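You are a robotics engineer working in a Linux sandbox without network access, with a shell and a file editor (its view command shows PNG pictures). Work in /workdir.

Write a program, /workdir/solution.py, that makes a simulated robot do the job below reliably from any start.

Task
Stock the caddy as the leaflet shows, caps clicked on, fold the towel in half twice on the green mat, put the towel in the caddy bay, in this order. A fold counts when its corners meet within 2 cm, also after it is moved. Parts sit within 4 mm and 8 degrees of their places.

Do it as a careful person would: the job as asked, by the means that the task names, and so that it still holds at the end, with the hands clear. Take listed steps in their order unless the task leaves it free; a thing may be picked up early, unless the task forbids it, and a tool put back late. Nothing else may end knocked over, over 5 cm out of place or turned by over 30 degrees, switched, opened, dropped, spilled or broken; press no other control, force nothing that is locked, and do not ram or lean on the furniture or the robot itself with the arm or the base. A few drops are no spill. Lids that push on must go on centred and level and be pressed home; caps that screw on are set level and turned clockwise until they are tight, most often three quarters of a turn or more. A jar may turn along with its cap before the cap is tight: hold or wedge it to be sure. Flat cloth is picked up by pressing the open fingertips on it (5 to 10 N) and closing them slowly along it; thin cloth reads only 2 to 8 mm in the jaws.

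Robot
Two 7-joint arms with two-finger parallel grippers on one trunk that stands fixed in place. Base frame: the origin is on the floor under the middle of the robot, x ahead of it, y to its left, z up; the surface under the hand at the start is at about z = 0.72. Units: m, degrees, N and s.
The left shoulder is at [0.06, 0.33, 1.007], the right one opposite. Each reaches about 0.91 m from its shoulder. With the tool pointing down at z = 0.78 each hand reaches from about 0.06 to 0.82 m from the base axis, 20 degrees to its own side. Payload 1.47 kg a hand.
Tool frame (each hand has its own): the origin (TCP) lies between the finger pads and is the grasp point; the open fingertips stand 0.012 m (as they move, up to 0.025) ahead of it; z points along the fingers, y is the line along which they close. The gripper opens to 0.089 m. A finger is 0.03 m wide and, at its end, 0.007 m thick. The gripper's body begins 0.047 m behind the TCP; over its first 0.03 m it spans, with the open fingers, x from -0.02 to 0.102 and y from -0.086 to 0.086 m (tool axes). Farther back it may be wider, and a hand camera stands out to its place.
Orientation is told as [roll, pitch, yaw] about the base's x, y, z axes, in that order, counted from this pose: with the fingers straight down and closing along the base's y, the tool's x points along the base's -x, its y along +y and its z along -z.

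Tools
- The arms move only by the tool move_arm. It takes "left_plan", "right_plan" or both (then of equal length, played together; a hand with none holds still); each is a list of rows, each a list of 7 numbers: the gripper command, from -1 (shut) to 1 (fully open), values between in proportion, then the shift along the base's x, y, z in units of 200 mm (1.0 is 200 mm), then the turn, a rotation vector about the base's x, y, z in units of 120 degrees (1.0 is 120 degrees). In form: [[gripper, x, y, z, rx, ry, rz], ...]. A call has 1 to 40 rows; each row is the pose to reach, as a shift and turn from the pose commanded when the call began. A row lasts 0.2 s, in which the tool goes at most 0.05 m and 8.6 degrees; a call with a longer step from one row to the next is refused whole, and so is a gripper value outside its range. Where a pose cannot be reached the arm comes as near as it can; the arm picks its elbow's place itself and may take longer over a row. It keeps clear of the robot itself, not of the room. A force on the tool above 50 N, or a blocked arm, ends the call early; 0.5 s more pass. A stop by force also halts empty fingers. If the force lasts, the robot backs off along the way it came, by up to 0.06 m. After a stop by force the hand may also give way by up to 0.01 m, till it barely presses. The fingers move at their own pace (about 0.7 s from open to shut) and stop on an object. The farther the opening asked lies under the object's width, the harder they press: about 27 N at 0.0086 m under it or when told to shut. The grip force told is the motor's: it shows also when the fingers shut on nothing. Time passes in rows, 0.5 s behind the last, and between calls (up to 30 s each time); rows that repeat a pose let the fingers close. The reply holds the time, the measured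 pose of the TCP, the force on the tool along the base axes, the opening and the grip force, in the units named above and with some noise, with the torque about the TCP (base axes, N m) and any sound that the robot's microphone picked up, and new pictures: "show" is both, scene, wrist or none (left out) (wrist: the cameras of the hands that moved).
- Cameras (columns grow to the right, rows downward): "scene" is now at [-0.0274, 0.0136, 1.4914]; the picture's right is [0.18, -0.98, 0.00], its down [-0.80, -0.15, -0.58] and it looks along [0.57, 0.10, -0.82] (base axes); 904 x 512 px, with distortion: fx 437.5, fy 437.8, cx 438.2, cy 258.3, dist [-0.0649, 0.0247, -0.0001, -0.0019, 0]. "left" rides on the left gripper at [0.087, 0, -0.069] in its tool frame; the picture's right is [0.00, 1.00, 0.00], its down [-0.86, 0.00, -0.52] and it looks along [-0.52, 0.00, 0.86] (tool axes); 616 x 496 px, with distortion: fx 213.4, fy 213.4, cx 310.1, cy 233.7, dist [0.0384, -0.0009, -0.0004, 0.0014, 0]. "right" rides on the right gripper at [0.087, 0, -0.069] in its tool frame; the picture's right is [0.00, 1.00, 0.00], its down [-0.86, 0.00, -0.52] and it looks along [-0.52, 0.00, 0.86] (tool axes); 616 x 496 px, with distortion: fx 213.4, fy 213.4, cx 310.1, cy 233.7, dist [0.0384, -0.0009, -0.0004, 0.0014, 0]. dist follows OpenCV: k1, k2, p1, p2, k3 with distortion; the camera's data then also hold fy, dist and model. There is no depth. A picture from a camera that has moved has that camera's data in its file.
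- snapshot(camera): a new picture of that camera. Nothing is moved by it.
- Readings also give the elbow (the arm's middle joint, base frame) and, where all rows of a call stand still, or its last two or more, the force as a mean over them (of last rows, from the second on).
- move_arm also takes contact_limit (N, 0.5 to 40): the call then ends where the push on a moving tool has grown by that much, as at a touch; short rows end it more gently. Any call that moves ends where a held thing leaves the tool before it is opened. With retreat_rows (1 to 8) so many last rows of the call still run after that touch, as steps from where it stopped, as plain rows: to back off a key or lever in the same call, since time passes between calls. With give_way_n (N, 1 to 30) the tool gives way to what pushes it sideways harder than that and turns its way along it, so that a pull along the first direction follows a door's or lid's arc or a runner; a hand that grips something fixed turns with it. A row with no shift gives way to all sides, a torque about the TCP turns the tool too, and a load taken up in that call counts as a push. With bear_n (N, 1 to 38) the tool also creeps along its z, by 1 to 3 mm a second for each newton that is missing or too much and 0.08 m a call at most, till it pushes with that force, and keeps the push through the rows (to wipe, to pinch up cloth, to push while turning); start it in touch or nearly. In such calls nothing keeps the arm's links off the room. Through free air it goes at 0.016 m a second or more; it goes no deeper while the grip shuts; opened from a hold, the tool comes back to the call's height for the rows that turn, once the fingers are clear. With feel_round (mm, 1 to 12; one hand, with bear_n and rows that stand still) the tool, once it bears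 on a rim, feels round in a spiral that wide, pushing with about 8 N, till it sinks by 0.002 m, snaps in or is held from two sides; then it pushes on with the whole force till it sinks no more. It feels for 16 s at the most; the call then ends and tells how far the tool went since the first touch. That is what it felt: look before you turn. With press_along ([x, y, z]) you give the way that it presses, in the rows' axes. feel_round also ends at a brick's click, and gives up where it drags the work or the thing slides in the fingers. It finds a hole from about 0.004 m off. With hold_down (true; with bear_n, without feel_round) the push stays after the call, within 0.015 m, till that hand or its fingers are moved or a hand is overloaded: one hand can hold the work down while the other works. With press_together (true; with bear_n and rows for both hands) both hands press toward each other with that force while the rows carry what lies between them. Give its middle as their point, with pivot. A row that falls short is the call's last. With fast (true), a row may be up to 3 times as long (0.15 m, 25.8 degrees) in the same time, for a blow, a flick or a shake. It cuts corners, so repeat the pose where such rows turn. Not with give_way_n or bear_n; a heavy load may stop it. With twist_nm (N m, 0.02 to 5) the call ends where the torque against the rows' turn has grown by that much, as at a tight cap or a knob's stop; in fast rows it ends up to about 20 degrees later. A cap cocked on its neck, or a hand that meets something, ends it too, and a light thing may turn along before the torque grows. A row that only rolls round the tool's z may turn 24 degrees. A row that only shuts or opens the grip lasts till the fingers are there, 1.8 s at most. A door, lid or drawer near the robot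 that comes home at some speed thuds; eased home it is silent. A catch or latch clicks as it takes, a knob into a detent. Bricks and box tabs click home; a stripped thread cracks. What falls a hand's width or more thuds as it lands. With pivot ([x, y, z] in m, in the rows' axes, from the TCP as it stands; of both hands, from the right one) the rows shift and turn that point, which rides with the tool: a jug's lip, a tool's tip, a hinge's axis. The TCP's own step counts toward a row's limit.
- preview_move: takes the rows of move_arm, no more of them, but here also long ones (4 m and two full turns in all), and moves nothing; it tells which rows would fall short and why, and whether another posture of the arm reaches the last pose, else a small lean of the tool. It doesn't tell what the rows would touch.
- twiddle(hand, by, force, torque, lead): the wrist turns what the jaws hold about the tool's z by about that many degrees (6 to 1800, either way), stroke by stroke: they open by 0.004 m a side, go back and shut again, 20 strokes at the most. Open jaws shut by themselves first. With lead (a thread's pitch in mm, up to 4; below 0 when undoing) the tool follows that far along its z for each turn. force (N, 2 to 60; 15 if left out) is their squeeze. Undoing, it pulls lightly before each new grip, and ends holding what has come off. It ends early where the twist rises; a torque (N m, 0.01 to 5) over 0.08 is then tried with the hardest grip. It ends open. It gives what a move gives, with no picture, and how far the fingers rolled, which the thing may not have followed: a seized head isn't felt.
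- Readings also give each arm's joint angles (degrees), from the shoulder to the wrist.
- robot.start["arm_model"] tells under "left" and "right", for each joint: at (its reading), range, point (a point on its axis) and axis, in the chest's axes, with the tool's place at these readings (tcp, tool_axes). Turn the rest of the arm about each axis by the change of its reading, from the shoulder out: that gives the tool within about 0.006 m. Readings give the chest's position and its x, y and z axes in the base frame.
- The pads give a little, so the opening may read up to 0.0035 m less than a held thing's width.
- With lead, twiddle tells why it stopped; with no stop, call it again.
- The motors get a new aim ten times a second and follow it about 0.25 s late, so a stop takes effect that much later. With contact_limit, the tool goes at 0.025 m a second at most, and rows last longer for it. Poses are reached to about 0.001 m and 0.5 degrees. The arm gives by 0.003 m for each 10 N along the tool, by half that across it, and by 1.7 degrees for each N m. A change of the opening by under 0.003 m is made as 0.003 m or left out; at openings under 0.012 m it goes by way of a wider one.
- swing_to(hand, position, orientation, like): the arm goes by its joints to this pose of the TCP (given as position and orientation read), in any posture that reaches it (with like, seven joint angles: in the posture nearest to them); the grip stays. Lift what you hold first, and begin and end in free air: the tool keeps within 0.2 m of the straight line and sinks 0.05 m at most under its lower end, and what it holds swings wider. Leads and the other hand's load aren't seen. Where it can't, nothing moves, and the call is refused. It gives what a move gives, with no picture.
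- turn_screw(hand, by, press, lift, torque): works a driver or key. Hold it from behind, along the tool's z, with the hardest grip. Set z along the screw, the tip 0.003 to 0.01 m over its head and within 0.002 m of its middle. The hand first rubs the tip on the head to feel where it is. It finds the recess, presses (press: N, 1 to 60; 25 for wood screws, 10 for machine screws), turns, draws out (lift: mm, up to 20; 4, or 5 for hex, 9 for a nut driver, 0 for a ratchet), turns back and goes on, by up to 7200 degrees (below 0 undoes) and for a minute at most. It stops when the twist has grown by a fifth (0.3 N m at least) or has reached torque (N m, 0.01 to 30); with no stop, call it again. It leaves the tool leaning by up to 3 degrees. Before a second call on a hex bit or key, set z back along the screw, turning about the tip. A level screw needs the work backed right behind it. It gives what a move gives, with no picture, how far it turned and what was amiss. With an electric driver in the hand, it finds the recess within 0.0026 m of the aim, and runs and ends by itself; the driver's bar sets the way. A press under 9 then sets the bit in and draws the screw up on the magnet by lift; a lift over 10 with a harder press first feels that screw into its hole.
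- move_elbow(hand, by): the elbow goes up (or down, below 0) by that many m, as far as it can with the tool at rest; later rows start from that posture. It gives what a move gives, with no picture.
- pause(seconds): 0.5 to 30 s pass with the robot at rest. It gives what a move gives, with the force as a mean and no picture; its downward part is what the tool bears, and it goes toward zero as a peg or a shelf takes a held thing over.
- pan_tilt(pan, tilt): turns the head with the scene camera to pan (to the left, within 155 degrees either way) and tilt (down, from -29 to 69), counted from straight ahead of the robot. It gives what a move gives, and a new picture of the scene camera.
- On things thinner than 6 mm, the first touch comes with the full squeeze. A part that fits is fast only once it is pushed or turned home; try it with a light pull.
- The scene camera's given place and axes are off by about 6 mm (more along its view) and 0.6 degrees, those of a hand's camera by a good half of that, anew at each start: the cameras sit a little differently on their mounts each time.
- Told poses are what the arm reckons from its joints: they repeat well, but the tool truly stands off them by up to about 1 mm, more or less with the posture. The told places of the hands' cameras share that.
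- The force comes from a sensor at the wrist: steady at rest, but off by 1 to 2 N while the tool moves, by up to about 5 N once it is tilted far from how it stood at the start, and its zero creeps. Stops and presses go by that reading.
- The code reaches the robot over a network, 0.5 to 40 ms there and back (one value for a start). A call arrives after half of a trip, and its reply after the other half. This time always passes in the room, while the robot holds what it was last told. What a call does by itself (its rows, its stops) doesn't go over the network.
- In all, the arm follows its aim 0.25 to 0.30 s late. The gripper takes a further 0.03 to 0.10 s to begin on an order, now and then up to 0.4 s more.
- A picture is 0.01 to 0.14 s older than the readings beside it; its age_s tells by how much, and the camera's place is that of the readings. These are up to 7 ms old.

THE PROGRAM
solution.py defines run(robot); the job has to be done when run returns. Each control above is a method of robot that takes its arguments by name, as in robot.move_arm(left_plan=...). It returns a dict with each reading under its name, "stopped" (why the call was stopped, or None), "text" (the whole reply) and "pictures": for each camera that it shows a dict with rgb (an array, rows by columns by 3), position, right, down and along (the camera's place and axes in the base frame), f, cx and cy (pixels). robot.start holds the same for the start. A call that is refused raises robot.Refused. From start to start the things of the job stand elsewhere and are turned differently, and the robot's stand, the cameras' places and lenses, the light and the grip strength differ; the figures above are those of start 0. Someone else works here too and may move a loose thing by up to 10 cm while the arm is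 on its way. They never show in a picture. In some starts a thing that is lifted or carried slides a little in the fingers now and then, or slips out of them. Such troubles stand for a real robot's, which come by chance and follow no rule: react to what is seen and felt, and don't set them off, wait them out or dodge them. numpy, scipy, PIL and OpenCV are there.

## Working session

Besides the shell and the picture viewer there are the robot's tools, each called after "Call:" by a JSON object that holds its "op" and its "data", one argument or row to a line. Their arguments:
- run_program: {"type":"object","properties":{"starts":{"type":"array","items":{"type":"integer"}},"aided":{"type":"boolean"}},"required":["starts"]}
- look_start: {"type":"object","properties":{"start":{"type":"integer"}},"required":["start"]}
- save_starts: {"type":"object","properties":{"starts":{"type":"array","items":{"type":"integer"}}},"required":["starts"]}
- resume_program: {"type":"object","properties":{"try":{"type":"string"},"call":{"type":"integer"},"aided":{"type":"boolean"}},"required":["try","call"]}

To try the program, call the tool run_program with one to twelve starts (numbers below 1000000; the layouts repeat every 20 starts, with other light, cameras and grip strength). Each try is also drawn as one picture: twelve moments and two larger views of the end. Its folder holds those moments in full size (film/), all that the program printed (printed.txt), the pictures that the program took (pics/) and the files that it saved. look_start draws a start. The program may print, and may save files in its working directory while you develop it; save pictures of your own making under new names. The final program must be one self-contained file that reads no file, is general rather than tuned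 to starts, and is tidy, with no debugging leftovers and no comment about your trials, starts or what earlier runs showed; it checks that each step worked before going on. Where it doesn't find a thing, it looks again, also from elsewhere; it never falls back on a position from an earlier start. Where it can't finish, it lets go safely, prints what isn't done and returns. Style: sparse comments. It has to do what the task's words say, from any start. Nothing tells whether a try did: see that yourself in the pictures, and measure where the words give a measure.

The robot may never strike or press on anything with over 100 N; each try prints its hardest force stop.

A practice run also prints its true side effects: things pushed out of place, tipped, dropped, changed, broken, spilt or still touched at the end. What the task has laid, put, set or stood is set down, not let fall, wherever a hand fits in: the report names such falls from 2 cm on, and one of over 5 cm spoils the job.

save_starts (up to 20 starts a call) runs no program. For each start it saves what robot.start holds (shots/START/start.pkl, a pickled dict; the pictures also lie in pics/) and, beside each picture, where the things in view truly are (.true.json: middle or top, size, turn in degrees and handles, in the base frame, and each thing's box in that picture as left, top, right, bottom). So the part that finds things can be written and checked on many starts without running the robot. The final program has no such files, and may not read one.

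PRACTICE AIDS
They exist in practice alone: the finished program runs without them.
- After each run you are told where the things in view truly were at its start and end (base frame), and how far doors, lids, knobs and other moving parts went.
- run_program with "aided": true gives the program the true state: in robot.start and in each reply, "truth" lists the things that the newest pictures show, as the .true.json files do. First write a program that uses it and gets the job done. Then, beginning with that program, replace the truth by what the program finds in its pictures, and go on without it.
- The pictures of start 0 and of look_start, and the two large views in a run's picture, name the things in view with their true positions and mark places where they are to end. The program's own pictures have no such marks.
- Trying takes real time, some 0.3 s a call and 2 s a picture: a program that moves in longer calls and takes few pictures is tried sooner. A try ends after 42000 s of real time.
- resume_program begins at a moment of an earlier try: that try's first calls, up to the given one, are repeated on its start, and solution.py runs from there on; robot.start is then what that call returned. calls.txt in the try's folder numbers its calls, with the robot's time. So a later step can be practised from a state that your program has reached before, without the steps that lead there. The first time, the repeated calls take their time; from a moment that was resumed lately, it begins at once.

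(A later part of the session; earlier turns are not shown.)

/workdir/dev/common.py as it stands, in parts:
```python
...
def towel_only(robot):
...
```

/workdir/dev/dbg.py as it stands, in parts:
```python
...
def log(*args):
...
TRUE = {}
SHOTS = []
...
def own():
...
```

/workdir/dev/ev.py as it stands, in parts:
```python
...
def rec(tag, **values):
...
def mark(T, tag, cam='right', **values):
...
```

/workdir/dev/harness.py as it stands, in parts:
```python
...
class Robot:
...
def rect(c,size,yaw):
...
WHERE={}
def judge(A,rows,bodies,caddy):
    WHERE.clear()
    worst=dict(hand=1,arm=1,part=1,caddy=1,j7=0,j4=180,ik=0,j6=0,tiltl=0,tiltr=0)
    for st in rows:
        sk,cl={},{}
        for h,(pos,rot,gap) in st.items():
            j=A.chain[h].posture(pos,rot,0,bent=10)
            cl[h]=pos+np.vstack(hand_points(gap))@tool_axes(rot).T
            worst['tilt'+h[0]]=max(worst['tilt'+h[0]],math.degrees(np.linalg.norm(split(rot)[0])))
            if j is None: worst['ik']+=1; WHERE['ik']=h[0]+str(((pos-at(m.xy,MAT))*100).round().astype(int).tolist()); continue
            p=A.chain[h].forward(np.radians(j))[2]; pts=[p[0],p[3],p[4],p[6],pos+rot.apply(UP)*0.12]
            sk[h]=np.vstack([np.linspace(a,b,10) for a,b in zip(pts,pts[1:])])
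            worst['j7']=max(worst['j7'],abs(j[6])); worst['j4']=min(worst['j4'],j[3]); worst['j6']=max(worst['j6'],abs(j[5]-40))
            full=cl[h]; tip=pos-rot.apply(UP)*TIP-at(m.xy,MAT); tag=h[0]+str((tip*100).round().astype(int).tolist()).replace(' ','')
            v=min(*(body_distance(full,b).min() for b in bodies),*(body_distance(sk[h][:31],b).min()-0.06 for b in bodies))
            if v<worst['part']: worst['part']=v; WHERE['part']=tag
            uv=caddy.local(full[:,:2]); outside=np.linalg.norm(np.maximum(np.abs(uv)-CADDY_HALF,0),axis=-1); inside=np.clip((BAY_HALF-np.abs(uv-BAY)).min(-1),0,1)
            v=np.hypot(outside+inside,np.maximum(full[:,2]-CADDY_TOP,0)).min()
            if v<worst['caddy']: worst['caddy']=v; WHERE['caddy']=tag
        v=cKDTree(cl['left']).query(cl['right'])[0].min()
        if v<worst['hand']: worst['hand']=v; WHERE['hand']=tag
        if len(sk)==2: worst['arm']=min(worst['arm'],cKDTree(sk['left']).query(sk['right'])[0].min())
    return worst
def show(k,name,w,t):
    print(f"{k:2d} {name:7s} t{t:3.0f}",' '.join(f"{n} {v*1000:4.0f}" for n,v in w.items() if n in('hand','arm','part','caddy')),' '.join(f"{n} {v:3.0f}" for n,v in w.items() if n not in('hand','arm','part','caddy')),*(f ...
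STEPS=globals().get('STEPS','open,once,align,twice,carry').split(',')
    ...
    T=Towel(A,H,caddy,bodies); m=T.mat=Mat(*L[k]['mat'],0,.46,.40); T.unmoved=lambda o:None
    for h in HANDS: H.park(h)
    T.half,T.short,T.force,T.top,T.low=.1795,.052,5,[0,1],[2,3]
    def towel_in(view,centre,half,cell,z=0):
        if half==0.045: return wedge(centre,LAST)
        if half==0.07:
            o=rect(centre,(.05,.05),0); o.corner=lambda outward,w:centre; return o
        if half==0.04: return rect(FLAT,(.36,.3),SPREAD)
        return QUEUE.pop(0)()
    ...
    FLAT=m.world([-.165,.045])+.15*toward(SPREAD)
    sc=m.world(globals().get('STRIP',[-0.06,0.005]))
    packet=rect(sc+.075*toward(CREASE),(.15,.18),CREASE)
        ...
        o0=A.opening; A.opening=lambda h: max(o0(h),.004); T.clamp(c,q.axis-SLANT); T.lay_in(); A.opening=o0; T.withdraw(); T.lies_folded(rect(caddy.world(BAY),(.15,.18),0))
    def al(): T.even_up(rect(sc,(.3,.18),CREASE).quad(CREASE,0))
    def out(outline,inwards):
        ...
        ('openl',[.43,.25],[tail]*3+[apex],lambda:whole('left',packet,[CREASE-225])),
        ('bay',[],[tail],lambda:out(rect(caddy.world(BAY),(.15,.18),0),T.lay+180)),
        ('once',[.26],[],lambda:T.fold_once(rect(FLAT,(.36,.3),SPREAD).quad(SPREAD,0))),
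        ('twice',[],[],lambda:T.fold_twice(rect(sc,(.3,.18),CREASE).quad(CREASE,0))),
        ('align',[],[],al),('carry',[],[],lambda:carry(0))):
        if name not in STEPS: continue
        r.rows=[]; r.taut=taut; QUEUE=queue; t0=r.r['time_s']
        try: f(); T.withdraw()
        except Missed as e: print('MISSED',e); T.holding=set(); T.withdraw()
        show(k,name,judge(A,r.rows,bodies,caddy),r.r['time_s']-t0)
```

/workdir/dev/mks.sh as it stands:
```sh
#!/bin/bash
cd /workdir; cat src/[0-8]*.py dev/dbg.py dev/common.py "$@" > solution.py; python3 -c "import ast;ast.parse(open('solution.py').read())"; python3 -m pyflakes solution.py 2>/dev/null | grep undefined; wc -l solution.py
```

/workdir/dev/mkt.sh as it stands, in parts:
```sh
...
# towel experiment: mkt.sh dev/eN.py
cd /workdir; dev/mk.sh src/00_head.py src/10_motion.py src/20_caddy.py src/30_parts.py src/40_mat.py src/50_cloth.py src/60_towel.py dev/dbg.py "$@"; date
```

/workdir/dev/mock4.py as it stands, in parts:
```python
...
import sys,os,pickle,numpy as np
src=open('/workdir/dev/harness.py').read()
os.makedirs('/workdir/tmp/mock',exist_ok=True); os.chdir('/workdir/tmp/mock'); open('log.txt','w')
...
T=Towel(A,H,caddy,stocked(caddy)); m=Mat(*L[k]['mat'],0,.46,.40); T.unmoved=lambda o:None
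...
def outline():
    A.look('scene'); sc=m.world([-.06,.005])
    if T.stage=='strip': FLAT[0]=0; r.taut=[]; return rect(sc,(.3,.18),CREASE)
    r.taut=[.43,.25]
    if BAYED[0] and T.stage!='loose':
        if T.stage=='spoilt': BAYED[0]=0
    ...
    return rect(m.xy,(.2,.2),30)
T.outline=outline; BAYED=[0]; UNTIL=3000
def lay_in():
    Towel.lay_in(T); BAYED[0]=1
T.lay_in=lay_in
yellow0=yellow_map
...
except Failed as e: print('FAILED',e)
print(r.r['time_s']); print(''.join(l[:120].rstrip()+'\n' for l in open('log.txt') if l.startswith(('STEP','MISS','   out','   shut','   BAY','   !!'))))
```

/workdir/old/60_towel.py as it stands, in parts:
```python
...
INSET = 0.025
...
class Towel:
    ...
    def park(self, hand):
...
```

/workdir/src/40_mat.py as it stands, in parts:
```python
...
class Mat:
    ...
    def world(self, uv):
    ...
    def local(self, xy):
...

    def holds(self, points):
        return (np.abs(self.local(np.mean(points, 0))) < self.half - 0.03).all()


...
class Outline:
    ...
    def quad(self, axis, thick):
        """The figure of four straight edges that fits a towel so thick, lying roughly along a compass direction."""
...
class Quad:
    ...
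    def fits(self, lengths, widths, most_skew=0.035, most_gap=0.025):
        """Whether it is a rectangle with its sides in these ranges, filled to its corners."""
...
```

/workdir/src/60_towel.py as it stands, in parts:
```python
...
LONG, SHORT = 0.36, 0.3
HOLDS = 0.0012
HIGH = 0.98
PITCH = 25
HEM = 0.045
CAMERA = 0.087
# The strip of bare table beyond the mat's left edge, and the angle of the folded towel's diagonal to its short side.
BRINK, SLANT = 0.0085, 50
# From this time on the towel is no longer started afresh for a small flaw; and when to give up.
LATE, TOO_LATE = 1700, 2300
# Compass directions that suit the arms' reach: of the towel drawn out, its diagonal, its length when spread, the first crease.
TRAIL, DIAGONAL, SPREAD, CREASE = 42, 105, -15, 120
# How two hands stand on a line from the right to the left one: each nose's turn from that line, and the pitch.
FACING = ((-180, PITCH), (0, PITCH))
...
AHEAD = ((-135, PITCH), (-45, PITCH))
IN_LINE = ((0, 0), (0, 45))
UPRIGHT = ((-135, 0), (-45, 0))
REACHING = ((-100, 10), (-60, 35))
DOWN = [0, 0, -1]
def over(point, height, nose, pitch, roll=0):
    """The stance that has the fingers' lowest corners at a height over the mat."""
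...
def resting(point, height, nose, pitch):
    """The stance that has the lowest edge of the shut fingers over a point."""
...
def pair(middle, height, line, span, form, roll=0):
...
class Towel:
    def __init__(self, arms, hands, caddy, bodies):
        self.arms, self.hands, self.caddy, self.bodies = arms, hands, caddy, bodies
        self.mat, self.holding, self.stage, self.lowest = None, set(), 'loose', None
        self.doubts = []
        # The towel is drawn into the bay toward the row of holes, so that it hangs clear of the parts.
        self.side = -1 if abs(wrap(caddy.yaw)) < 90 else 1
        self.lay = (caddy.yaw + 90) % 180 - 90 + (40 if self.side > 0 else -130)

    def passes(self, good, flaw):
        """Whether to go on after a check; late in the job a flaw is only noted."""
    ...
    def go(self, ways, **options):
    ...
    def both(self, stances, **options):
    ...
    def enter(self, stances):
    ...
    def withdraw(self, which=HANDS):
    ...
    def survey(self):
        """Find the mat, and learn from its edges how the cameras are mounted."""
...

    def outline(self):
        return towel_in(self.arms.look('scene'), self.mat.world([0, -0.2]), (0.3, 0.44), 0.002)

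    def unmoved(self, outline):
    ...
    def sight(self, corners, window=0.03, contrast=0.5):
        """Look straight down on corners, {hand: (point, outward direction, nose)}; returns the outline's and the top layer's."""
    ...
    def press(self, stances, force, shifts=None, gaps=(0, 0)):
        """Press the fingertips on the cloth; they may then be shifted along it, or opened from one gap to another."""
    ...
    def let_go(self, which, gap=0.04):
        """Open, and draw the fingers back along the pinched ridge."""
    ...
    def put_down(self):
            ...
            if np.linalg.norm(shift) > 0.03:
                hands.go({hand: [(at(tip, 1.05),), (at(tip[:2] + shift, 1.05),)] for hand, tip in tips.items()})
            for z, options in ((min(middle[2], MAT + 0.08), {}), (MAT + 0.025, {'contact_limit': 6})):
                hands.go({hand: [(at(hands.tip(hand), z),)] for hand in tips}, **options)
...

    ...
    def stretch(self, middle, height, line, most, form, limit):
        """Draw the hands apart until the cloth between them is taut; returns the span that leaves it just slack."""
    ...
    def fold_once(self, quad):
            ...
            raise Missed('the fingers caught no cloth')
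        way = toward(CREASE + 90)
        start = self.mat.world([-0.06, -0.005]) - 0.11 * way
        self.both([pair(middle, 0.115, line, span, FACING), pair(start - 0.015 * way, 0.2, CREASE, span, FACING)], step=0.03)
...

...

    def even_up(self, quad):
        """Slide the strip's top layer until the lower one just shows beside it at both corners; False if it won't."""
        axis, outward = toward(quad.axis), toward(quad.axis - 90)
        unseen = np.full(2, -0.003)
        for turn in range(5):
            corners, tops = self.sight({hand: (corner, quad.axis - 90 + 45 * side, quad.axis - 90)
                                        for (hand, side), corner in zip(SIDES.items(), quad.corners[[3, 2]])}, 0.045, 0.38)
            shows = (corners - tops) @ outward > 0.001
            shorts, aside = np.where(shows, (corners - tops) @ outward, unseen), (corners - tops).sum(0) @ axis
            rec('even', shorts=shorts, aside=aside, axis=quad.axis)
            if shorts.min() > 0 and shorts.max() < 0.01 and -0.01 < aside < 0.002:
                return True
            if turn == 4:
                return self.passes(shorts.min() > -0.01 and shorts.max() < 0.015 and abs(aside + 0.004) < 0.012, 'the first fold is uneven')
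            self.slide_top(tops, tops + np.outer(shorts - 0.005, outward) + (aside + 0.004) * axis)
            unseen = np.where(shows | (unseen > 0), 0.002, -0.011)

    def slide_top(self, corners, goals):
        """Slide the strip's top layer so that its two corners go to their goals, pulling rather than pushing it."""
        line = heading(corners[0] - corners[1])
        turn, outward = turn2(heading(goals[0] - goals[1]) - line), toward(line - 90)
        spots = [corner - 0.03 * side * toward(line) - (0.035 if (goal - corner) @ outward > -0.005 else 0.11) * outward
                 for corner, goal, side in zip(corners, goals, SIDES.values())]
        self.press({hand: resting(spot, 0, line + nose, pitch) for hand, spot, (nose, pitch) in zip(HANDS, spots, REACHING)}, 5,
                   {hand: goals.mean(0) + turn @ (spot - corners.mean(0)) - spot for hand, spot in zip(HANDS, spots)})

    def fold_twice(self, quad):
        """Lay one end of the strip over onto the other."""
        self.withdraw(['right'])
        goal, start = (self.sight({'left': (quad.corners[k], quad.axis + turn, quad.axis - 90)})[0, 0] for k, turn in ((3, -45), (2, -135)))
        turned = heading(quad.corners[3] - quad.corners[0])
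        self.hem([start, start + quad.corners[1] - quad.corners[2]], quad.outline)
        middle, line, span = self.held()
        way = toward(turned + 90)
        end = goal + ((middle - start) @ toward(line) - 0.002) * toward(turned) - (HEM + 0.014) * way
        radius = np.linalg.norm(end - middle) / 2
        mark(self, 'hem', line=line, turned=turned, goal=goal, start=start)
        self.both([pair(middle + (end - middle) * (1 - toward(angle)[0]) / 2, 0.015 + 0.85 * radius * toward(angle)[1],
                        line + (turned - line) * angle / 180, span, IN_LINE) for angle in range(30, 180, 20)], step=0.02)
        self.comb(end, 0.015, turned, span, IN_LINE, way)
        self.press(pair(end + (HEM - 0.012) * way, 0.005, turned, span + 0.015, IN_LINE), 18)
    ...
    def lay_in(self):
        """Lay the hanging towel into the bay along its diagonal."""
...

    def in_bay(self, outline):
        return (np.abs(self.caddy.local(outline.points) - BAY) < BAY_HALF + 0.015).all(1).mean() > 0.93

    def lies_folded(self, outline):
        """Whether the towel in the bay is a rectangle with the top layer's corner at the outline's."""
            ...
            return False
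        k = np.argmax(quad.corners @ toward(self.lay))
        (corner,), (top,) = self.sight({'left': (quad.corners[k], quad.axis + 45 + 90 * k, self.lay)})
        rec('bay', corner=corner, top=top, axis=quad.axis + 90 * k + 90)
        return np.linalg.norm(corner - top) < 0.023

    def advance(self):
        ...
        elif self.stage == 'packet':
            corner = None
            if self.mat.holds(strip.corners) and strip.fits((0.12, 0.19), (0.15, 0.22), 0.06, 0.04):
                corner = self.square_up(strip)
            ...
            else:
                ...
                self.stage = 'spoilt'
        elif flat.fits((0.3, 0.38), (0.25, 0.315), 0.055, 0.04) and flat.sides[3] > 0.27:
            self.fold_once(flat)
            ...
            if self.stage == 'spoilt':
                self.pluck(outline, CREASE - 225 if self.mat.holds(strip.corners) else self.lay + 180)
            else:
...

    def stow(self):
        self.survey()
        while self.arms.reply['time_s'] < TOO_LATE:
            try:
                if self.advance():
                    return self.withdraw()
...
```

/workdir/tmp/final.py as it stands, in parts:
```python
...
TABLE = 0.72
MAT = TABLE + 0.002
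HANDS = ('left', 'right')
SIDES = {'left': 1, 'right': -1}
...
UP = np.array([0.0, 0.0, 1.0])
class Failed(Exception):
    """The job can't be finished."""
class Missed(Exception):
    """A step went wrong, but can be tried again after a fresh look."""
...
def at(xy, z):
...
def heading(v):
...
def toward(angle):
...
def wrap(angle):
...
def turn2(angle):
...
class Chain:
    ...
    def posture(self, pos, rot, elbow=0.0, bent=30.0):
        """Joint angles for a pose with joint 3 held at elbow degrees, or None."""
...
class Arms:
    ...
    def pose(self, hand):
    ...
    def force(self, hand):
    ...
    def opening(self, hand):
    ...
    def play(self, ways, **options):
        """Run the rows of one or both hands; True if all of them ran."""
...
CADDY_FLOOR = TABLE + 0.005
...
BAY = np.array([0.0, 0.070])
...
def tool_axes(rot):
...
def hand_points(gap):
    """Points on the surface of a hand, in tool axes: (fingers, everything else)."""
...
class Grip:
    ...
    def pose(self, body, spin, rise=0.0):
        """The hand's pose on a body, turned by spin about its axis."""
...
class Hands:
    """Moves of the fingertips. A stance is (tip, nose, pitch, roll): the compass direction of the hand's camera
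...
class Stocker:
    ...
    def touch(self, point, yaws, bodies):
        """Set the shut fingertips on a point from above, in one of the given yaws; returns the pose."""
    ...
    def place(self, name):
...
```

```bash
cd /workdir && python3 - <<'E'
p='src/60_towel.py'; s=open(p).read()
def rep(a,b,n=1):
    global s
    assert s.count(a)==n,(a,s.count(a)); s=s.replace(a,b)
def cut(a,b,new):
    global s
    i=s.index(a); j=s.index(b,i); s=s[:i]+new+s[j:]
rep('''HEM = 0.045
CAMERA = 0.087
# The strip of bare table beyond the mat's left edge, and the angle of the folded towel's diagonal to its short side.
BRINK, SLANT = 0.0085, 50
''','''CAMERA = 0.087
# How far an end of the towel stands out over the table's edge to be clamped, and the hand's pitch and roll there.
OVERHANG, ASKEW, LEVEL = 0.022, 15, -85
''')
rep('42, 105, -15, 120','42, 105, -15, 88')
rep('''IN_LINE = ((0, 0), (0, 45))
''','')
rep('REACHING = ((-100, 10), (-60, 35))','REACHING = ((-75, 10), (-30, 35))')
rep('''        self.mat, self.holding, self.stage, self.lowest = None, set(), 'loose', None
        self.doubts = []
        # The towel is drawn into the bay toward the row of holes, so that it hangs clear of the parts.
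        self.side = -1 if abs(wrap(caddy.yaw)) < 90 else 1
        self.lay = (caddy.yaw + 90) % 180 - 90 + (40 if self.side > 0 else -130)
''','''        self.mat = self.brink = self.lowest = None
        self.holding, self.stage, self.doubts = set(), 'loose', []
        # The towel is drawn into the bay away from the parts, or toward the robot where they stand on its left.
        self.side = -1 if abs(wrap(caddy.yaw)) < 90 else 1
        self.lay = caddy.yaw + 90 * (self.side < 0)
''')
rep('''    def outline(self):
        return towel_in(self.arms.look('scene'), self.mat.world([0, -0.2]), (0.3, 0.44), 0.002)
''','''    def feel_edge(self):
        """Find the table's left edge by touch."""
        mat, low = self.mat, TABLE - 0.008

        def stances(*path):
            return [(at(mat.world([-0.1, mat.half[1] + out]), z), mat.yaw, ASKEW, roll) for out, z, roll in path]

        approach = stances((0.03, HIGH, 0), (0.06, MAT + 0.1, -40), (0.06, low, LEVEL), (0.024, low, LEVEL))
        self.enter({'left': approach[0]})
        self.go({'left': approach}, gap=0)
        self.go({'left': stances((0, low, LEVEL))}, step=0.002, contact_limit=3)
        self.brink = mat.local(self.hands.tip('left')[:2])[1]
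        log('brink', self.arms.reply['time_s'], round(self.brink - mat.half[1], 4), self.arms.force('left'), self.arms.reply['stopped'])
        self.go({'left': approach[:0:-1]})
        self.go({'left': approach[:1]})

    def outline(self):
        return towel_in(self.arms.look('scene'), self.mat.world([0, -0.17]), (0.3, 0.47), 0.002)
''')
rep('''                hands.go({hand: [(at(tip, 1.05),), (at(tip[:2] + shift, 1.05),)] for hand, tip in tips.items()})
''','''                hands.go({hand: [(at(tip, max(tip[2], 1.05)), *hands.bearing[hand][:2], 0), (at(tip[:2] + shift, 1.05),)]
                          for hand, tip in tips.items()})
''')
cut('''        way = toward(CREASE + 90)
''','''    def even_up''','''        line = self.mat.yaw + CREASE
        way = toward(line + 90)
        start = self.mat.world([-0.195, self.brink + OVERHANG - SHORT / 2]) - 0.175 * way
        self.both([pair(middle, 0.115, heading(ends[0] - ends[1]), span, FACING), pair(start - 0.015 * way, 0.2, line, span, FACING)], step=0.03)
        span = self.stretch(start - 0.015 * way, 0.2, line, SHORT, FACING, 1.5)
        self.both([pair(start + s * way, height, line, span, FACING) for s, height in
                   ((0, 0.154), (0.03, 0.129), (0.165, 0.019), (0.175, 0.007))], step=0.02)
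        self.let_go(HANDS, 0.022)

''')
cut('''    def even_up''','''    def in_bay''','''    def even_up(self, quad):
        """Slide the strip's top layer until the lower one just shows beside it at both corners; returns these, or None."""
        axis, outward = toward(quad.axis), toward(quad.axis - 90)
        unseen = np.full(2, -0.003)
        for turn in range(5):
            corners, tops = self.sight({hand: (corner, quad.axis - 90 + 45 * side, quad.axis - 90)
                                        for (hand, side), corner in zip(SIDES.items(), quad.corners[[3, 2]])}, 0.045, 0.38)
            shows = (corners - tops) @ outward > 0.001
            shorts, aside = np.where(shows, (corners - tops) @ outward, unseen), (corners - tops).sum(0) @ axis
            rec('even', shorts=shorts, aside=aside, axis=quad.axis)
            if shorts.min() > 0 and shorts.max() < 0.01 and abs(aside) < 0.006:
                return corners
            if turn == 4:
                near = shorts.min() > -0.01 and shorts.max() < 0.015 and abs(aside) < 0.012
                return corners if self.passes(near, 'the first fold is uneven') else None
            self.slide_top(tops, tops + np.outer(shorts - 0.005, outward) + aside * axis)
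            unseen = np.where(shows | (unseen > 0), 0.002, -0.011)

    def slide_top(self, corners, goals):
        """Slide the strip's top layer so that its two corners go to their goals, pulling rather than pushing it."""
        line = heading(corners[0] - corners[1])
        turn, outward = turn2(heading(goals[0] - goals[1]) - line), toward(line - 90)
        spots = [corner - inset * toward(line) - (0.035 if (goal - corner) @ outward > -0.005 else 0.11) * outward
                 for corner, goal, inset in zip(corners, goals, (0.06, -0.03))]
        self.press({hand: resting(spot, 0, line + nose, pitch) for hand, spot, (nose, pitch) in zip(HANDS, spots, REACHING)}, 5,
                   {hand: goals.mean(0) + turn @ (spot - corners.mean(0)) - spot for hand, spot in zip(HANDS, spots)})

    def clamp(self, point, axis, gap, thickness):
        """Take the end that stands out over the table's edge near a point flat between the fingers; returns their place."""
        arms, out = self.arms, toward(self.mat.yaw + 90)
        spot = point + toward(axis) * (self.brink + 0.003 - self.mat.local(point)[1]) / (toward(axis) @ out)
        approach = [(at(spot + s * out, MAT + up), axis - 90, ASKEW, roll) for s, up, roll in
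                    ((0.01, 0.12, -10), (0.07, 0.06, LEVEL), (0.06, 0, LEVEL), (0.012, 0, LEVEL))]
        self.enter({'left': approach[0]})
        self.go({'left': approach}, gap=gap)
        self.go({'left': [(at(spot, MAT + 0.001),)]}, step=0.004, contact_limit=8)
        mark(self, 'round', 'left')
        arms.play({'left': [(*arms.aim['left'], rest) for rest in (*np.linspace(gap, 0.015, 5), 0, 0, 0, 0)]})
        mark(self, 'shut', 'left', grip=arms.reply['left_grip_force'])
        if arms.opening('left') < HOLDS or not self.passes(thickness[0] < arms.opening('left') < thickness[1], 'a layer may lie askew'):
            self.go({'left': [(self.hands.tip('left'),)] * 3}, gap=gap)
            self.go({'left': approach[::-1]})
            raise Missed('the fingers did not get all layers')
        self.holding = {'left'}
        return self.hands.tip('left')[:2]

    def release(self, gap):
        """Open the left hand a little, and draw it back along its fingers."""
        self.holding = set()
        self.arms.play({'left': [(*self.arms.aim['left'], gap)]})
        clear = self.hands.tip('left') + 0.04 * self.arms.aim['left'][1].apply(UP)
        self.go({'left': [(clear,), (clear + 0.05 * UP,)]}, step=0.01)

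    def fold_twice(self, corners):
        """Clamp the strip's left end, draw it out until its middle is at the table's edge, and lay it over onto the right end."""
        self.withdraw(['right'])
        axis = heading(corners[0] - corners[1])
        spot = self.clamp(corners[0] + self.inset * toward(axis + 90), axis, 0.045, (0.0015, 0.0035))
        depth = SHORT - (spot - corners[1]) @ toward(axis)
        radius = SHORT / 2 - depth
        pull = axis - math.degrees((LONG / 4 - self.inset) / 0.185)
        self.go({'left': [(at(spot + s * toward(pull), MAT + up), axis - 90, ASKEW, roll) for s, up, roll in
                          ((0.04, 0.012, -80), (radius + 0.008, 0.05, -60))]}, step=0.012)
        far = self.hands.tip('left')[:2]
        mark(self, 'pulled', 'scene', depth=depth)
        self.go({'left': [(at(far - s * radius * toward(axis), MAT + up * radius), axis - 90, ASKEW, roll) for s, up, roll in
                          ((0.27, 0.73, -35), (0.6, 0.92, -15), (0.9, 0.95, 0))]}, step=0.02)
        guess = corners[1] + far - spot
        goal = towel_in(self.arms.look('left'), guess, 0.07, 0.001).corner(axis - 135, 0.045)
        axis = heading(far - goal) - math.degrees(math.asin(self.inset / np.linalg.norm(far - goal)))
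        mark(self, 'upright', 'scene', goal=goal, guess=guess, axis=axis)
        middle = goal + SHORT / 2 * toward(axis) + self.inset * toward(axis + 90)
        path = [(at(middle - (radius - s) * toward(axis), MAT + up), axis - 90, ASKEW, roll) for s, up, roll in
                ((0.63 * radius, 0.84 * radius, 20), (0.36 * radius, 0.63 * radius, 32), (0.028, 0.055, 40), (0.012, 0.03, 48), (0.004, 0.016, 52))]
        self.go({'left': path[:2]}, step=0.015)
        mark(self, 'lean', 'both')
        self.go({'left': path[2:]}, step=0.012)
        mark(self, 'down', 'left')
        self.release(0.014)
        mark(self, 'free', 'left')
        self.lowest = goal

    def square_up(self, quad):
        """Slide the top layer's corner over the lowest one; False if they don't meet."""
        back, outward = toward(quad.axis + 180), toward(quad.axis - 90)
        for turn in range(3):
            (corner,), (top,) = self.sight({'left': (quad.corners[2], quad.axis - 135, quad.axis - 90)})
            if self.lowest is None or np.linalg.norm(self.lowest - corner) > 0.04:
                self.lowest = corner
            shift = self.lowest - 0.002 * (back + outward) - top
            rec('square', corner=corner, top=top, lowest=self.lowest, axis=quad.axis)
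            if np.linalg.norm(shift) < 0.008 or turn == 2:
                return self.passes(max(spatial.distance.pdist([corner, top, self.lowest])) < 0.024, 'the corners may not meet')
            spot = top - (0.035 if shift @ back > -0.005 else 0.08) * back - 0.045 * outward
            self.press({'left': over(spot, 0.003, quad.axis - 90, 0)}, 5, {'left': shift})

    # Carrying

    def carry(self, quad):
        """Clamp the middle of the second crease, let the towel hang from it, and lay it into the bay."""
        spot = self.clamp(quad.front.mean(0), quad.axis, 0.055, (0.0033, 0.0058))
        length = np.clip((spot - self.lowest) @ toward(quad.axis), 0.115, 0.145)
        self.go({'left': [(at(spot - s * toward(quad.axis), MAT + up), quad.axis - 90, ASKEW, roll) for s, up, roll in
                          ((0, 0.02, -72), (0.012, 0.05, -55), (0.045, 0.1, -30), (0.09, 0.15, -10), (0.11, 0.21, -5))]}, step=0.015)
        mark(self, 'hanging', 'scene', length=length)
        bay, nose = self.caddy.world(BAY), self.lay + 90 * self.side

        def stances(*path):
            return [(at(bay + s * toward(self.lay), CADDY_FLOOR + up), nose, ASKEW, self.side * roll) for s, up, roll in path]

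        over_parts = [(at(point, 1.15), nose, ASKEW, 0) for point in (self.hands.tip('left'), bay)] * (self.side > 0)
        self.go({'left': over_parts + stances((-0.01, 0.21, 15), (-0.06, length + 0.015, 25))}, step=0.025)
        mark(self, 'overbay', 'scene')
        self.go({'left': stances((-0.06, length - 0.002, 25), (-0.045, length - 0.013, 25), (length - 0.1, 0.052, 40),
                                 (length - 0.068, 0.028, 45))}, step=0.012)
        mark(self, 'laid', 'left')
        self.release(0.018)
        mark(self, 'released', 'left')

''')
cut('''        k = np.argmax(quad.corners @ toward(self.lay))
''','''        return np.linalg.norm(corner - top)''','''        outward = self.lay + 135 * self.side
        k = np.argmax(quad.corners @ toward(outward))
        (corner,), (top,) = self.sight({'left': (quad.corners[k], quad.axis + 45 + 90 * k, outward)})
        rec('bay', corner=corner, top=top, axis=self.lay)
''')
cut('''            corner = None
''','''        elif flat.fits''','''            if self.mat.holds(strip.corners) and strip.fits((0.12, 0.19), (0.15, 0.22), 0.06, 0.04) and self.square_up(strip):
                self.carry(strip)
            else:
                self.stage = 'spoilt'
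        elif self.stage == 'strip':
            corners = self.even_up(strip) if strip.fits((0.25, 0.33), (0.14, 0.215), 0.05, 0.04) else None
            self.stage = 'spoilt'
            if corners is not None:
                self.fold_twice(corners)
                self.stage = 'packet'
''')
rep("CREASE - 225 if self.mat.holds(strip.corners) else self.lay + 180","CREASE + 45 if self.mat.holds(strip.corners) else self.lay - 45 * self.side")
rep('''        self.survey()
        while''','''        self.survey()
        self.feel_edge()
        self.withdraw()
        while''')
rep("self.holding, self.stage, self.doubts = set(), 'loose', []","self.holding, self.stage, self.doubts, self.inset = set(), 'loose', [], 0.065")
open(p,'w').write(s)
p='src/40_mat.py'; s=open(p).read() if 'def holds' in open(p).read() else None
rep("< self.half - 0.03).all()","< self.half).all()")
open(p,'w').write(s)

p='dev/harness.py'; s=open(p).read()
cut("    sc=m.world(globals()","    def al()","""    T.brink=.2085+.004; sc=m.world([-.115,T.brink+OVERHANG-.15])
    packet=rect(sc+.075*toward(CREASE),(.15,.18),CREASE)
    def carry(f):
        q=packet.quad(CREASE,0); T.lowest=q.corners[2]; T.square_up(q)
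        o0=A.opening; A.opening=lambda h: max(o0(h),.004); T.carry(q); A.opening=o0
    def look(): T.lies_folded(rect(caddy.world(BAY),(.18,.15) if T.side<0 else (.15,.18),0))
""")
rep("T.fold_twice(rect(sc,(.3,.18),CREASE).quad(CREASE,0))","T.fold_twice(rect(sc,(.3,.18),CREASE).quad(CREASE,0).corners[[3,2]])")
rep("('align',[],[],al),","('align',[],[],al),('look',[],[],look),('feel',[],[],lambda:(T.feel_edge(),setattr(T,'brink',.2125))),")
rep("T.lay+180","T.lay-45*T.side")
rep("            j=A.chain[h].posture(pos,rot,0,bent=10)","            j=A.chain[h].posture(pos,rot,0,bent=10)\n            lo=pos+np.vstack(hand_points(gap)[1:])@tool_axes(rot).T; lo=lo[m.local(lo[:,:2])[:,1]<.2085]\n            if len(lo) and lo[:,2].min()-MAT<worst['table']: worst['table']=lo[:,2].min()-MAT; WHERE['table']=h[0]+str(((pos-at(m.xy,MAT))*100).round().astype(int).tolist())")
rep("worst=dict(hand=1,","worst=dict(table=1,hand=1,")
s=s.replace("('hand','arm','part','caddy')","('table','hand','arm','part','caddy')")
rep("    for h in HANDS: H.park(h)\n","""    for h in HANDS: H.park(h)
    def eased(hand,pos,rot):
        p,q=Hands.eased(H,hand,pos,rot)
        if 'left' in T.holding and hand=='left': EASE.append((round(math.degrees((q*rot.inv()).magnitude())),((pos-at(m.xy,MAT))*100).round().astype(int).tolist()))
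        return p,q
    H.eased=eased
""")
rep("r.rows=[]; r.taut=taut;","EASE=[(0,0)]; r.rows=[]; r.taut=taut;")
rep("r.r['time_s']-t0)\n","r.r['time_s']-t0)\n        if name in ('twice','carry'): print('      ease',max(EASE,key=lambda e:e[0]),EASE[-1])\n")
open(p,'w').write(s)
E
cd dev && time python3 harness.py "STEPS='feel,once,align,twice,carry,look'" 0 6 9 10 14 17 2>&1 | cut -c1-220
```

```text
 0 once    t 35 table   34 hand  115 arm  263 part  209 caddy   44 j7 154 j4  56 ik   0 j6  51 tiltl  25 tiltr  31
 0 twice   t 28 table   10 hand  674 arm  523 part  317 caddy  148 j7  79 j4  40 ik   0 j6  81 tiltl  85 tiltr   0 table@l[-8, 7, 3]
      ease (5, [-7, 36, 6]) (0, [-8, 8, 5])
 0 align   t 57 table   35 hand   95 arm  245 part  258 caddy  113 j7  60 j4  57 ik   0 j6  40 tiltl  10 tiltr  35
 0 look    t  9 table   80 hand  545 arm  523 part   27 caddy   61 j7  43 j4  56 ik   0 j6  40 tiltl   7 tiltr   0 part@l[11,-33,5]
 0 feel    t 16 table  269 hand  982 arm  523 part  472 caddy  419 j7  67 j4  62 ik   0 j6  72 tiltl  85 tiltr   0
 0 carry   t 49 table   34 hand  539 arm  523 part   65 caddy    2 j7  71 j4  40 ik   0 j6  84 tiltl  85 tiltr   0 caddy@l[8,-26,3]
      ease (0, 0) (0, [8, -28, 7])
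 6 once    t 35 table   34 hand   89 arm  249 part  227 caddy   60 j7 138 j4  57 ik   0 j6  40 tiltl  25 tiltr  25
 6 twice   t 28 table   10 hand  506 arm  523 part  331 caddy  158 j7  66 j4  80 ik   0 j6  61 tiltl  85 tiltr   0 table@l[-8, 7, 3]
      ease (0, 0) (0, [-8, 8, 5])
 6 align   t 57 table   35 hand   95 arm  255 part  314 caddy  124 j7  76 j4  62 ik   0 j6  43 tiltl  10 tiltr  35
 6 look    t  9 table   67 hand  417 arm  520 part   79 caddy   63 j7  43 j4  42 ik   0 j6  40 tiltl  46 tiltr   0
 6 feel    t 16 table  269 hand  833 arm  523 part  435 caddy  429 j7  70 j4  91 ik   0 j6  54 tiltl  85 tiltr   0
 6 carry   t 49 table   34 hand  407 arm  506 part   64 caddy    2 j7  70 j4  43 ik   0 j6  60 tiltl  85 tiltr   0 caddy@l[7,-27,3]
      ease (18, [6, -34, 24]) (0, [6, -29, 7])
 9 once    t 35 table   34 hand   90 arm  239 part   59 caddy   79 j7 151 j4  57 ik   0 j6  47 tiltl  25 tiltr  25
 9 twice   t 28 table   10 hand  585 arm  523 part  180 caddy  174 j7  77 j4  74 ik   0 j6  70 tiltl  85 tiltr   0 table@l[-8, 7, 3]
      ease (0, 0) (0, [-8, 8, 5])
 9 align   t 57 table   35 hand   95 arm  255 part  145 caddy  139 j7  56 j4  55 ik   0 j6  46 tiltl  10 tiltr  35
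 9 look    t  9 table   72 hand  309 arm  452 part   17 caddy   56 j7  43 j4  51 ik   0 j6  40 tiltl  37 tiltr   0 part@l[8,-52,5]
 9 feel    t 16 table  269 hand  921 arm  523 part  472 caddy  385 j7  73 j4  89 ik   0 j6  61 tiltl  85 tiltr   0
 9 carry   t 59 table   34 hand  223 arm  393 part   31 caddy    1 j7 168 j4  51 ik   1 j6  69 tiltl  85 tiltr   0 caddy@l[1,-50,3] ik@l[-11, 11, 39]
      ease (35, [7, -49, 45]) (0, [2, -49, 7])
10 once    t 35 table   34 hand  116 arm  287 part  220 caddy   55 j7 144 j4  53 ik   0 j6  52 tiltl  25 tiltr  38
10 twice   t 28 table   10 hand  647 arm  523 part  337 caddy  164 j7  67 j4  46 ik   0 j6  71 tiltl  85 tiltr   0 table@l[-8, 7, 3]
      ease (9, [-7, 36, 6]) (0, [-8, 8, 5])
10 align   t 57 table   35 hand   95 arm  254 part  309 caddy  129 j7  51 j4  56 ik   0 j6  40 tiltl  10 tiltr  35
10 look    t  9 table   71 hand  541 arm  523 part   55 caddy   63 j7  43 j4  54 ik   0 j6  40 tiltl  32 tiltr   0
10 feel    t 16 table  269 hand  979 arm  523 part  506 caddy  436 j7  59 j4  55 ik   0 j6  68 tiltl  85 tiltr   0
10 carry   t 49 table   34 hand  536 arm  523 part   65 caddy    2 j7  63 j4  46 ik   0 j6  74 tiltl  85 tiltr   0 caddy@l[9,-27,3]
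      ease (5, [9, -34, 24]) (0, [9, -29, 7])
14 once    t 35 table   34 hand   83 arm  240 part  285 caddy  113 j7 141 j4  55 ik   0 j6  41 tiltl  25 tiltr  25
14 twice   t 28 table   10 hand  501 arm  519 part  385 caddy  211 j7  70 j4  87 ik   0 j6  61 tiltl  85 tiltr   0 table@l[-8, 7, 3]
      ease (0, 0) (0, [-8, 8, 5])
14 align   t 57 table   35 hand   95 arm  255 part  372 caddy  176 j7  82 j4  72 ik   0 j6  40 tiltl  10 tiltr  35
14 look    t  9 table   67 hand  365 arm  495 part   81 caddy   64 j7  43 j4  39 ik   0 j6  40 tiltl  48 tiltr   0
14 feel    t 16 table  269 hand  833 arm  523 part  397 caddy  394 j7  74 j4  98 ik   0 j6  54 tiltl  85 tiltr   0
14 carry   t 49 table   34 hand  356 arm  475 part   64 caddy    2 j7  73 j4  39 ik   0 j6  60 tiltl  85 tiltr   0 caddy@l[8,-33,3]
      ease (20, [7, -40, 24]) (0, [7, -35, 7])
17 once    t 35 table   34 hand   70 arm  240 part  231 caddy   64 j7 142 j4  69 ik   0 j6  40 tiltl  25 tiltr  25
17 twice   t 28 table   10 hand  428 arm  451 part  334 caddy  162 j7  80 j4 108 ik   0 j6  55 tiltl  85 tiltr   0 table@l[-8, 7, 3]
      ease (0, 0) (0, [-8, 8, 5])
17 align   t 57 table   35 hand   95 arm  255 part  317 caddy  128 j7 117 j4  98 ik   0 j6  41 tiltl  10 tiltr  35
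17 look    t  9 table   71 hand  333 arm  477 part   82 caddy   67 j7  43 j4  50 ik   0 j6  40 tiltl  39 tiltr   0
17 feel    t 16 table  269 hand  763 arm  523 part  349 caddy  352 j7  84 j4 116 ik   0 j6  49 tiltl  85 tiltr   0
17 carry   t 49 table   34 hand  323 arm  457 part   64 caddy    2 j7  82 j4  50 ik   0 j6  54 tiltl  85 tiltr   0 caddy@l[8,-27,3]
      ease (11, [8, -34, 24]) (0, [8, -29, 7])
real	0m18.339s
user	0m18.430s
sys	0m0.068s
```

```bash
cd /workdir && python3 - <<'E'
p='src/60_towel.py'; s=open(p).read()
def rep(a,b,n=1):
    global s
    assert s.count(a)==n,(a,s.count(a)); s=s.replace(a,b)
def cut(a,b,new):
    global s
    i=s.index(a); j=s.index(b,i); s=s[:i]+new+s[j:]
cut('''        line = self.mat.yaw + CREASE
''','''                   ((0, 0.154)''','''        crease = self.mat.yaw + CREASE
        way = toward(crease + 90)
        start = self.mat.world([-0.195, self.brink + OVERHANG - SHORT / 2]) - 0.175 * way
        self.both([pair(middle, 0.115, line, span, FACING), pair(start - 0.015 * way, 0.2, crease, span, FACING)], step=0.03)
        span = self.stretch(start - 0.015 * way, 0.2, crease, SHORT, FACING, 1.5)
        self.both([pair(start + s * way, height, crease, span, FACING) for s, height in
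''')
rep("self.caddy.world(BAY), self.lay + 90 * self.side","self.caddy.world(BAY), wrap(self.lay + 90 * self.side)")
rep("[(at(point, 1.15), nose, ASKEW, 0) for point in (self.hands.tip('left'), bay)]","[(at(point, 1.13), nose, ASKEW, 10) for point in (self.mat.xy, bay)]")
rep("stances((-0.01, 0.21, 15), (-0.06, length + 0.015, 25))","stances((-0.01, 0.2, 28), (-0.06, length + 0.015, 32))")
rep('''stances((-0.06, length - 0.002, 25), (-0.045, length - 0.013, 25), (length - 0.1, 0.052, 40),
                                 (length - 0.068, 0.028, 45))''','''stances((-0.06, length - 0.002, 32), (-0.045, length - 0.013, 32), (length - 0.1, 0.052, 35),
                                 (length - 0.068, 0.028, 35))''')
rep("outward = self.lay + 135 * self.side","outward = wrap(self.lay + 135 * self.side)")
open(p,'w').write(s)
E
cat > dev/ev.py <<'E'

EVENTS = []
mm = lambda v: (1000 * np.array(v)).round().astype(int).tolist()
def plies(c):
    return c[[TRUE['low'][1], TRUE['top'][1], TRUE['top'][0], TRUE['low'][0]]]
def rec(tag, **values):
    EVENTS.append(dict(tag=tag, t=TRUE.get('now'), c=own(), towel=TRUE.get('towel'), shot=len(SHOTS) - 1, order=(TRUE.get('low'), TRUE.get('top')), **values))
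    pickle.dump(EVENTS, open('events.pkl', 'wb'))
    c = own()
    if c is None: return
    if tag == 'fold1':
        q = values['quad']; TRUE['top'], TRUE['low'] = ([int(np.linalg.norm(c[:, :2] - p, axis=1).argmin()) for p in q[k]] for k in ([0, 3], [1, 2]))
    if tag == 'even':
        log('   EVEN', TRUE['now'], 'seen', mm(values['shorts']), mm(values['aside']), 'true', mm((c[TRUE['low']] - c[TRUE['top']])[:, :2] @ turn2(values['axis'] - 90)), 'z', mm(c[TRUE['top'] + TRUE['low'], 2] - MAT))
    if tag in ('square', 'bay'):
        p = plies(c); A = turn2(values['axis']); f = lambda q: mm((q - p[0, :2]) @ A)
        log('  ', tag.upper(), TRUE['now'], 'plies', f(p[1:, :2]), 'z', mm(p[:, 2] - MAT), 'max', mm(spatial.distance.pdist(p).max()), 'seen top', f(values['top']), 'corner', f(values['corner']), 'lowest', f(values['lowest']) if 'lowest' in values else '')
def mark(T, tag, cam='right', **values):
    a = T.arms
    for one in (('left', 'scene') if cam == 'both' else [cam] if cam else []): a.look(one)
    rec(tag, o=[a.opening(h) for h in HANDS], tips=[T.hands.tip(h) for h in HANDS], bearing=T.hands.bearing['left'], mat=(T.mat.xy, T.mat.yaw, T.brink), **values)
    c = own()
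    if c is None: return
    p = plies(c); A = turn2(T.lay if tag in ('overbay', 'laid', 'released') else CREASE); tip = T.hands.tip('left')
    if tag in ('round', 'shut', 'pulled', 'upright', 'lean'):
        log('  M', tag, a.reply['time_s'], 'o', a.opening('left'), 'from tip', mm(np.c_[(p[:, :2] - tip[:2]) @ A, p[:, 2] - tip[2]])[1:], 'K1 in', mm(T.brink - T.mat.local(p[0, :2])[1]),
            'goal err', mm((values['goal'] - p[0, :2]) @ A) if 'goal' in values else '', {k: round(float(v), 3) for k, v in values.items() if k in ('depth', 'grip', 'axis')})
    else:
        log('  M', tag, a.reply['time_s'], 'max', mm(spatial.distance.pdist(c).max()), 'plies', mm((p[1:, :2] - p[0, :2]) @ A), 'z', mm(p[:, 2] - MAT), 'K1-tip', mm(np.r_[(p[0, :2] - tip[:2]) @ A, p[0, 2] - tip[2]]), a.opening('left'))
E
cat > dev/e54.py <<'E'

UNTIL = 290
_opp = Towel.opposite_corners
def _opposite(self):
    if self.arms.reply['time_s'] > UNTIL: raise Failed('time')
    return _opp(self)
Towel.opposite_corners = _opposite
_adv2 = Towel.advance
def _advance2(self):
    if self.arms.reply['time_s'] > UNTIL + 400: raise Failed('time')
    return _adv2(self)
Towel.advance = _advance2
_passes = Towel.passes
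def _lenient(self, good, flaw):
    if not good: log('   FLAW', flaw)
    return good or flaw != 'the first fold is uneven'
Towel.passes = _lenient
_twice = Towel.fold_twice
def _twice2(self, corners):
    self.inset = (0.05, 0.065, 0.08)[int(abs(self.arms.robot.start['left_position'][0]) * 1e4 + self.arms.robot.start['pictures']['scene']['cx'] * 10) % 3]
    log('   INSET', self.inset)
    return _twice(self, corners)
Towel.fold_twice = _twice2

def run(robot):
    towel_only(robot)
E
cat > dev/show.sh <<'E'
#!/bin/bash
r=$1; shift
for s in "$@"; do echo "== $s"; grep -E "STOCKED|STEP|EVEN|  M |INSET|FLAW|brink|SQUARE|BAY|MISSED|DONE|END|!!|${X:-seams|tail}" /workdir/runs/${r}_start$s/log.txt | sed -n '/STOCKED/,$p' | sed -E 's/quad \[\[.*\]\] /quad /; s/np.float64//g; s/\{\}//; s/goal err  //; s/; the commanded pose.*//; s/true corner/c/g; s/, /,/g; s/^ +/ /' | cut -c1-170; done
E
python3 - <<'E'
p='/workdir/dev/mock4.py'; s=open(p).read()
s=s.replace("sc=m.world([-.06,.005])","sc=m.world([-.115,.085])")
s=s.replace("""def lay_in():
    Towel.lay_in(T); BAYED[0]=1
T.lay_in=lay_in""","""def carry(q):
    Towel.carry(T,q); BAYED[0]=1
T.carry=carry
def feel():
    Towel.feel_edge(T); T.brink=.2125
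T.feel_edge=feel""")
s=s.replace("('STEP','MISS','   out','   shut','   BAY','   !!')","('STEP','MISS','   M','   BAY','   !!')")
open(p,'w').write(s)
E
dev/mks.sh dev/ev.py dev/e54.py; python3 dev/mock4.py 2 | tail -32; python3 dev/mock4.py 9 | tail -5; cd dev; python3 harness.py "STEPS='carry'" 0 6 9 14 17 | cut -c1-200
```

```text
2209 solution.py
262.50000000000006
STEP 22.3 loose
   !! 90.39999999999999 [''] [[31, -6, -3, 121, 0, 65, -151], [80, -31, -48, 124, -23, 79, -139]]
   !! 113.5 [''] [[31, -6, -3, 121, 0, 65, -151], [80, -31, -48, 124, -23, 79, -139]]
STEP 141.7 loose
   !! 163.5 [''] [[31, -6, -3, 121, 0, 65, -151], [80, -31, -48, 124, -23, 79, -139]]
STEP 176.5 strip
STEP 213.70000000000002 packet
STEP 262.50000000000006 packet

   !! 163.5 [''] [[31, -6, -3, 121, 0, 65, -151], [80, -31, -48, 124, -23, 79, -139]]
STEP 176.5 strip
STEP 213.70000000000002 packet
STEP 267.2000000000001 packet

 0 carry   t 48 table   39 hand  538 arm  523 part   65 caddy    7 j7  71 j4  40 ik   0 j6  84 tiltl  85 tiltr   0 caddy@l[8,-26,3]
      ease (0, 0) (0, [8, -28, 7])
 6 carry   t 48 table   39 hand  418 arm  510 part   64 caddy    7 j7  70 j4  42 ik   0 j6  60 tiltl  85 tiltr   0 caddy@l[7,-27,3]
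      ease (13, [7, -38, 17]) (0, [6, -29, 7])
 9 carry   t 53 table   39 hand  218 arm  405 part   31 caddy   10 j7  92 j4  51 ik   0 j6  69 tiltl  85 tiltr   0 caddy@l[1,-50,3]
      ease (26, [6, -49, 43]) (0, [2, -49, 7])
14 carry   t 49 table   39 hand  366 arm  478 part   64 caddy    7 j7  73 j4  39 ik   0 j6  60 tiltl  85 tiltr   0 caddy@l[8,-33,3]
      ease (15, [7, -44, 17]) (0, [7, -35, 7])
17 carry   t 48 table   39 hand  333 arm  464 part   65 caddy    7 j7  82 j4  49 ik   0 j6  54 tiltl  85 tiltr   0 caddy@l[8,-27,3]
      ease (5, [8, -38, 17]) (0, [8, -29, 7])
```

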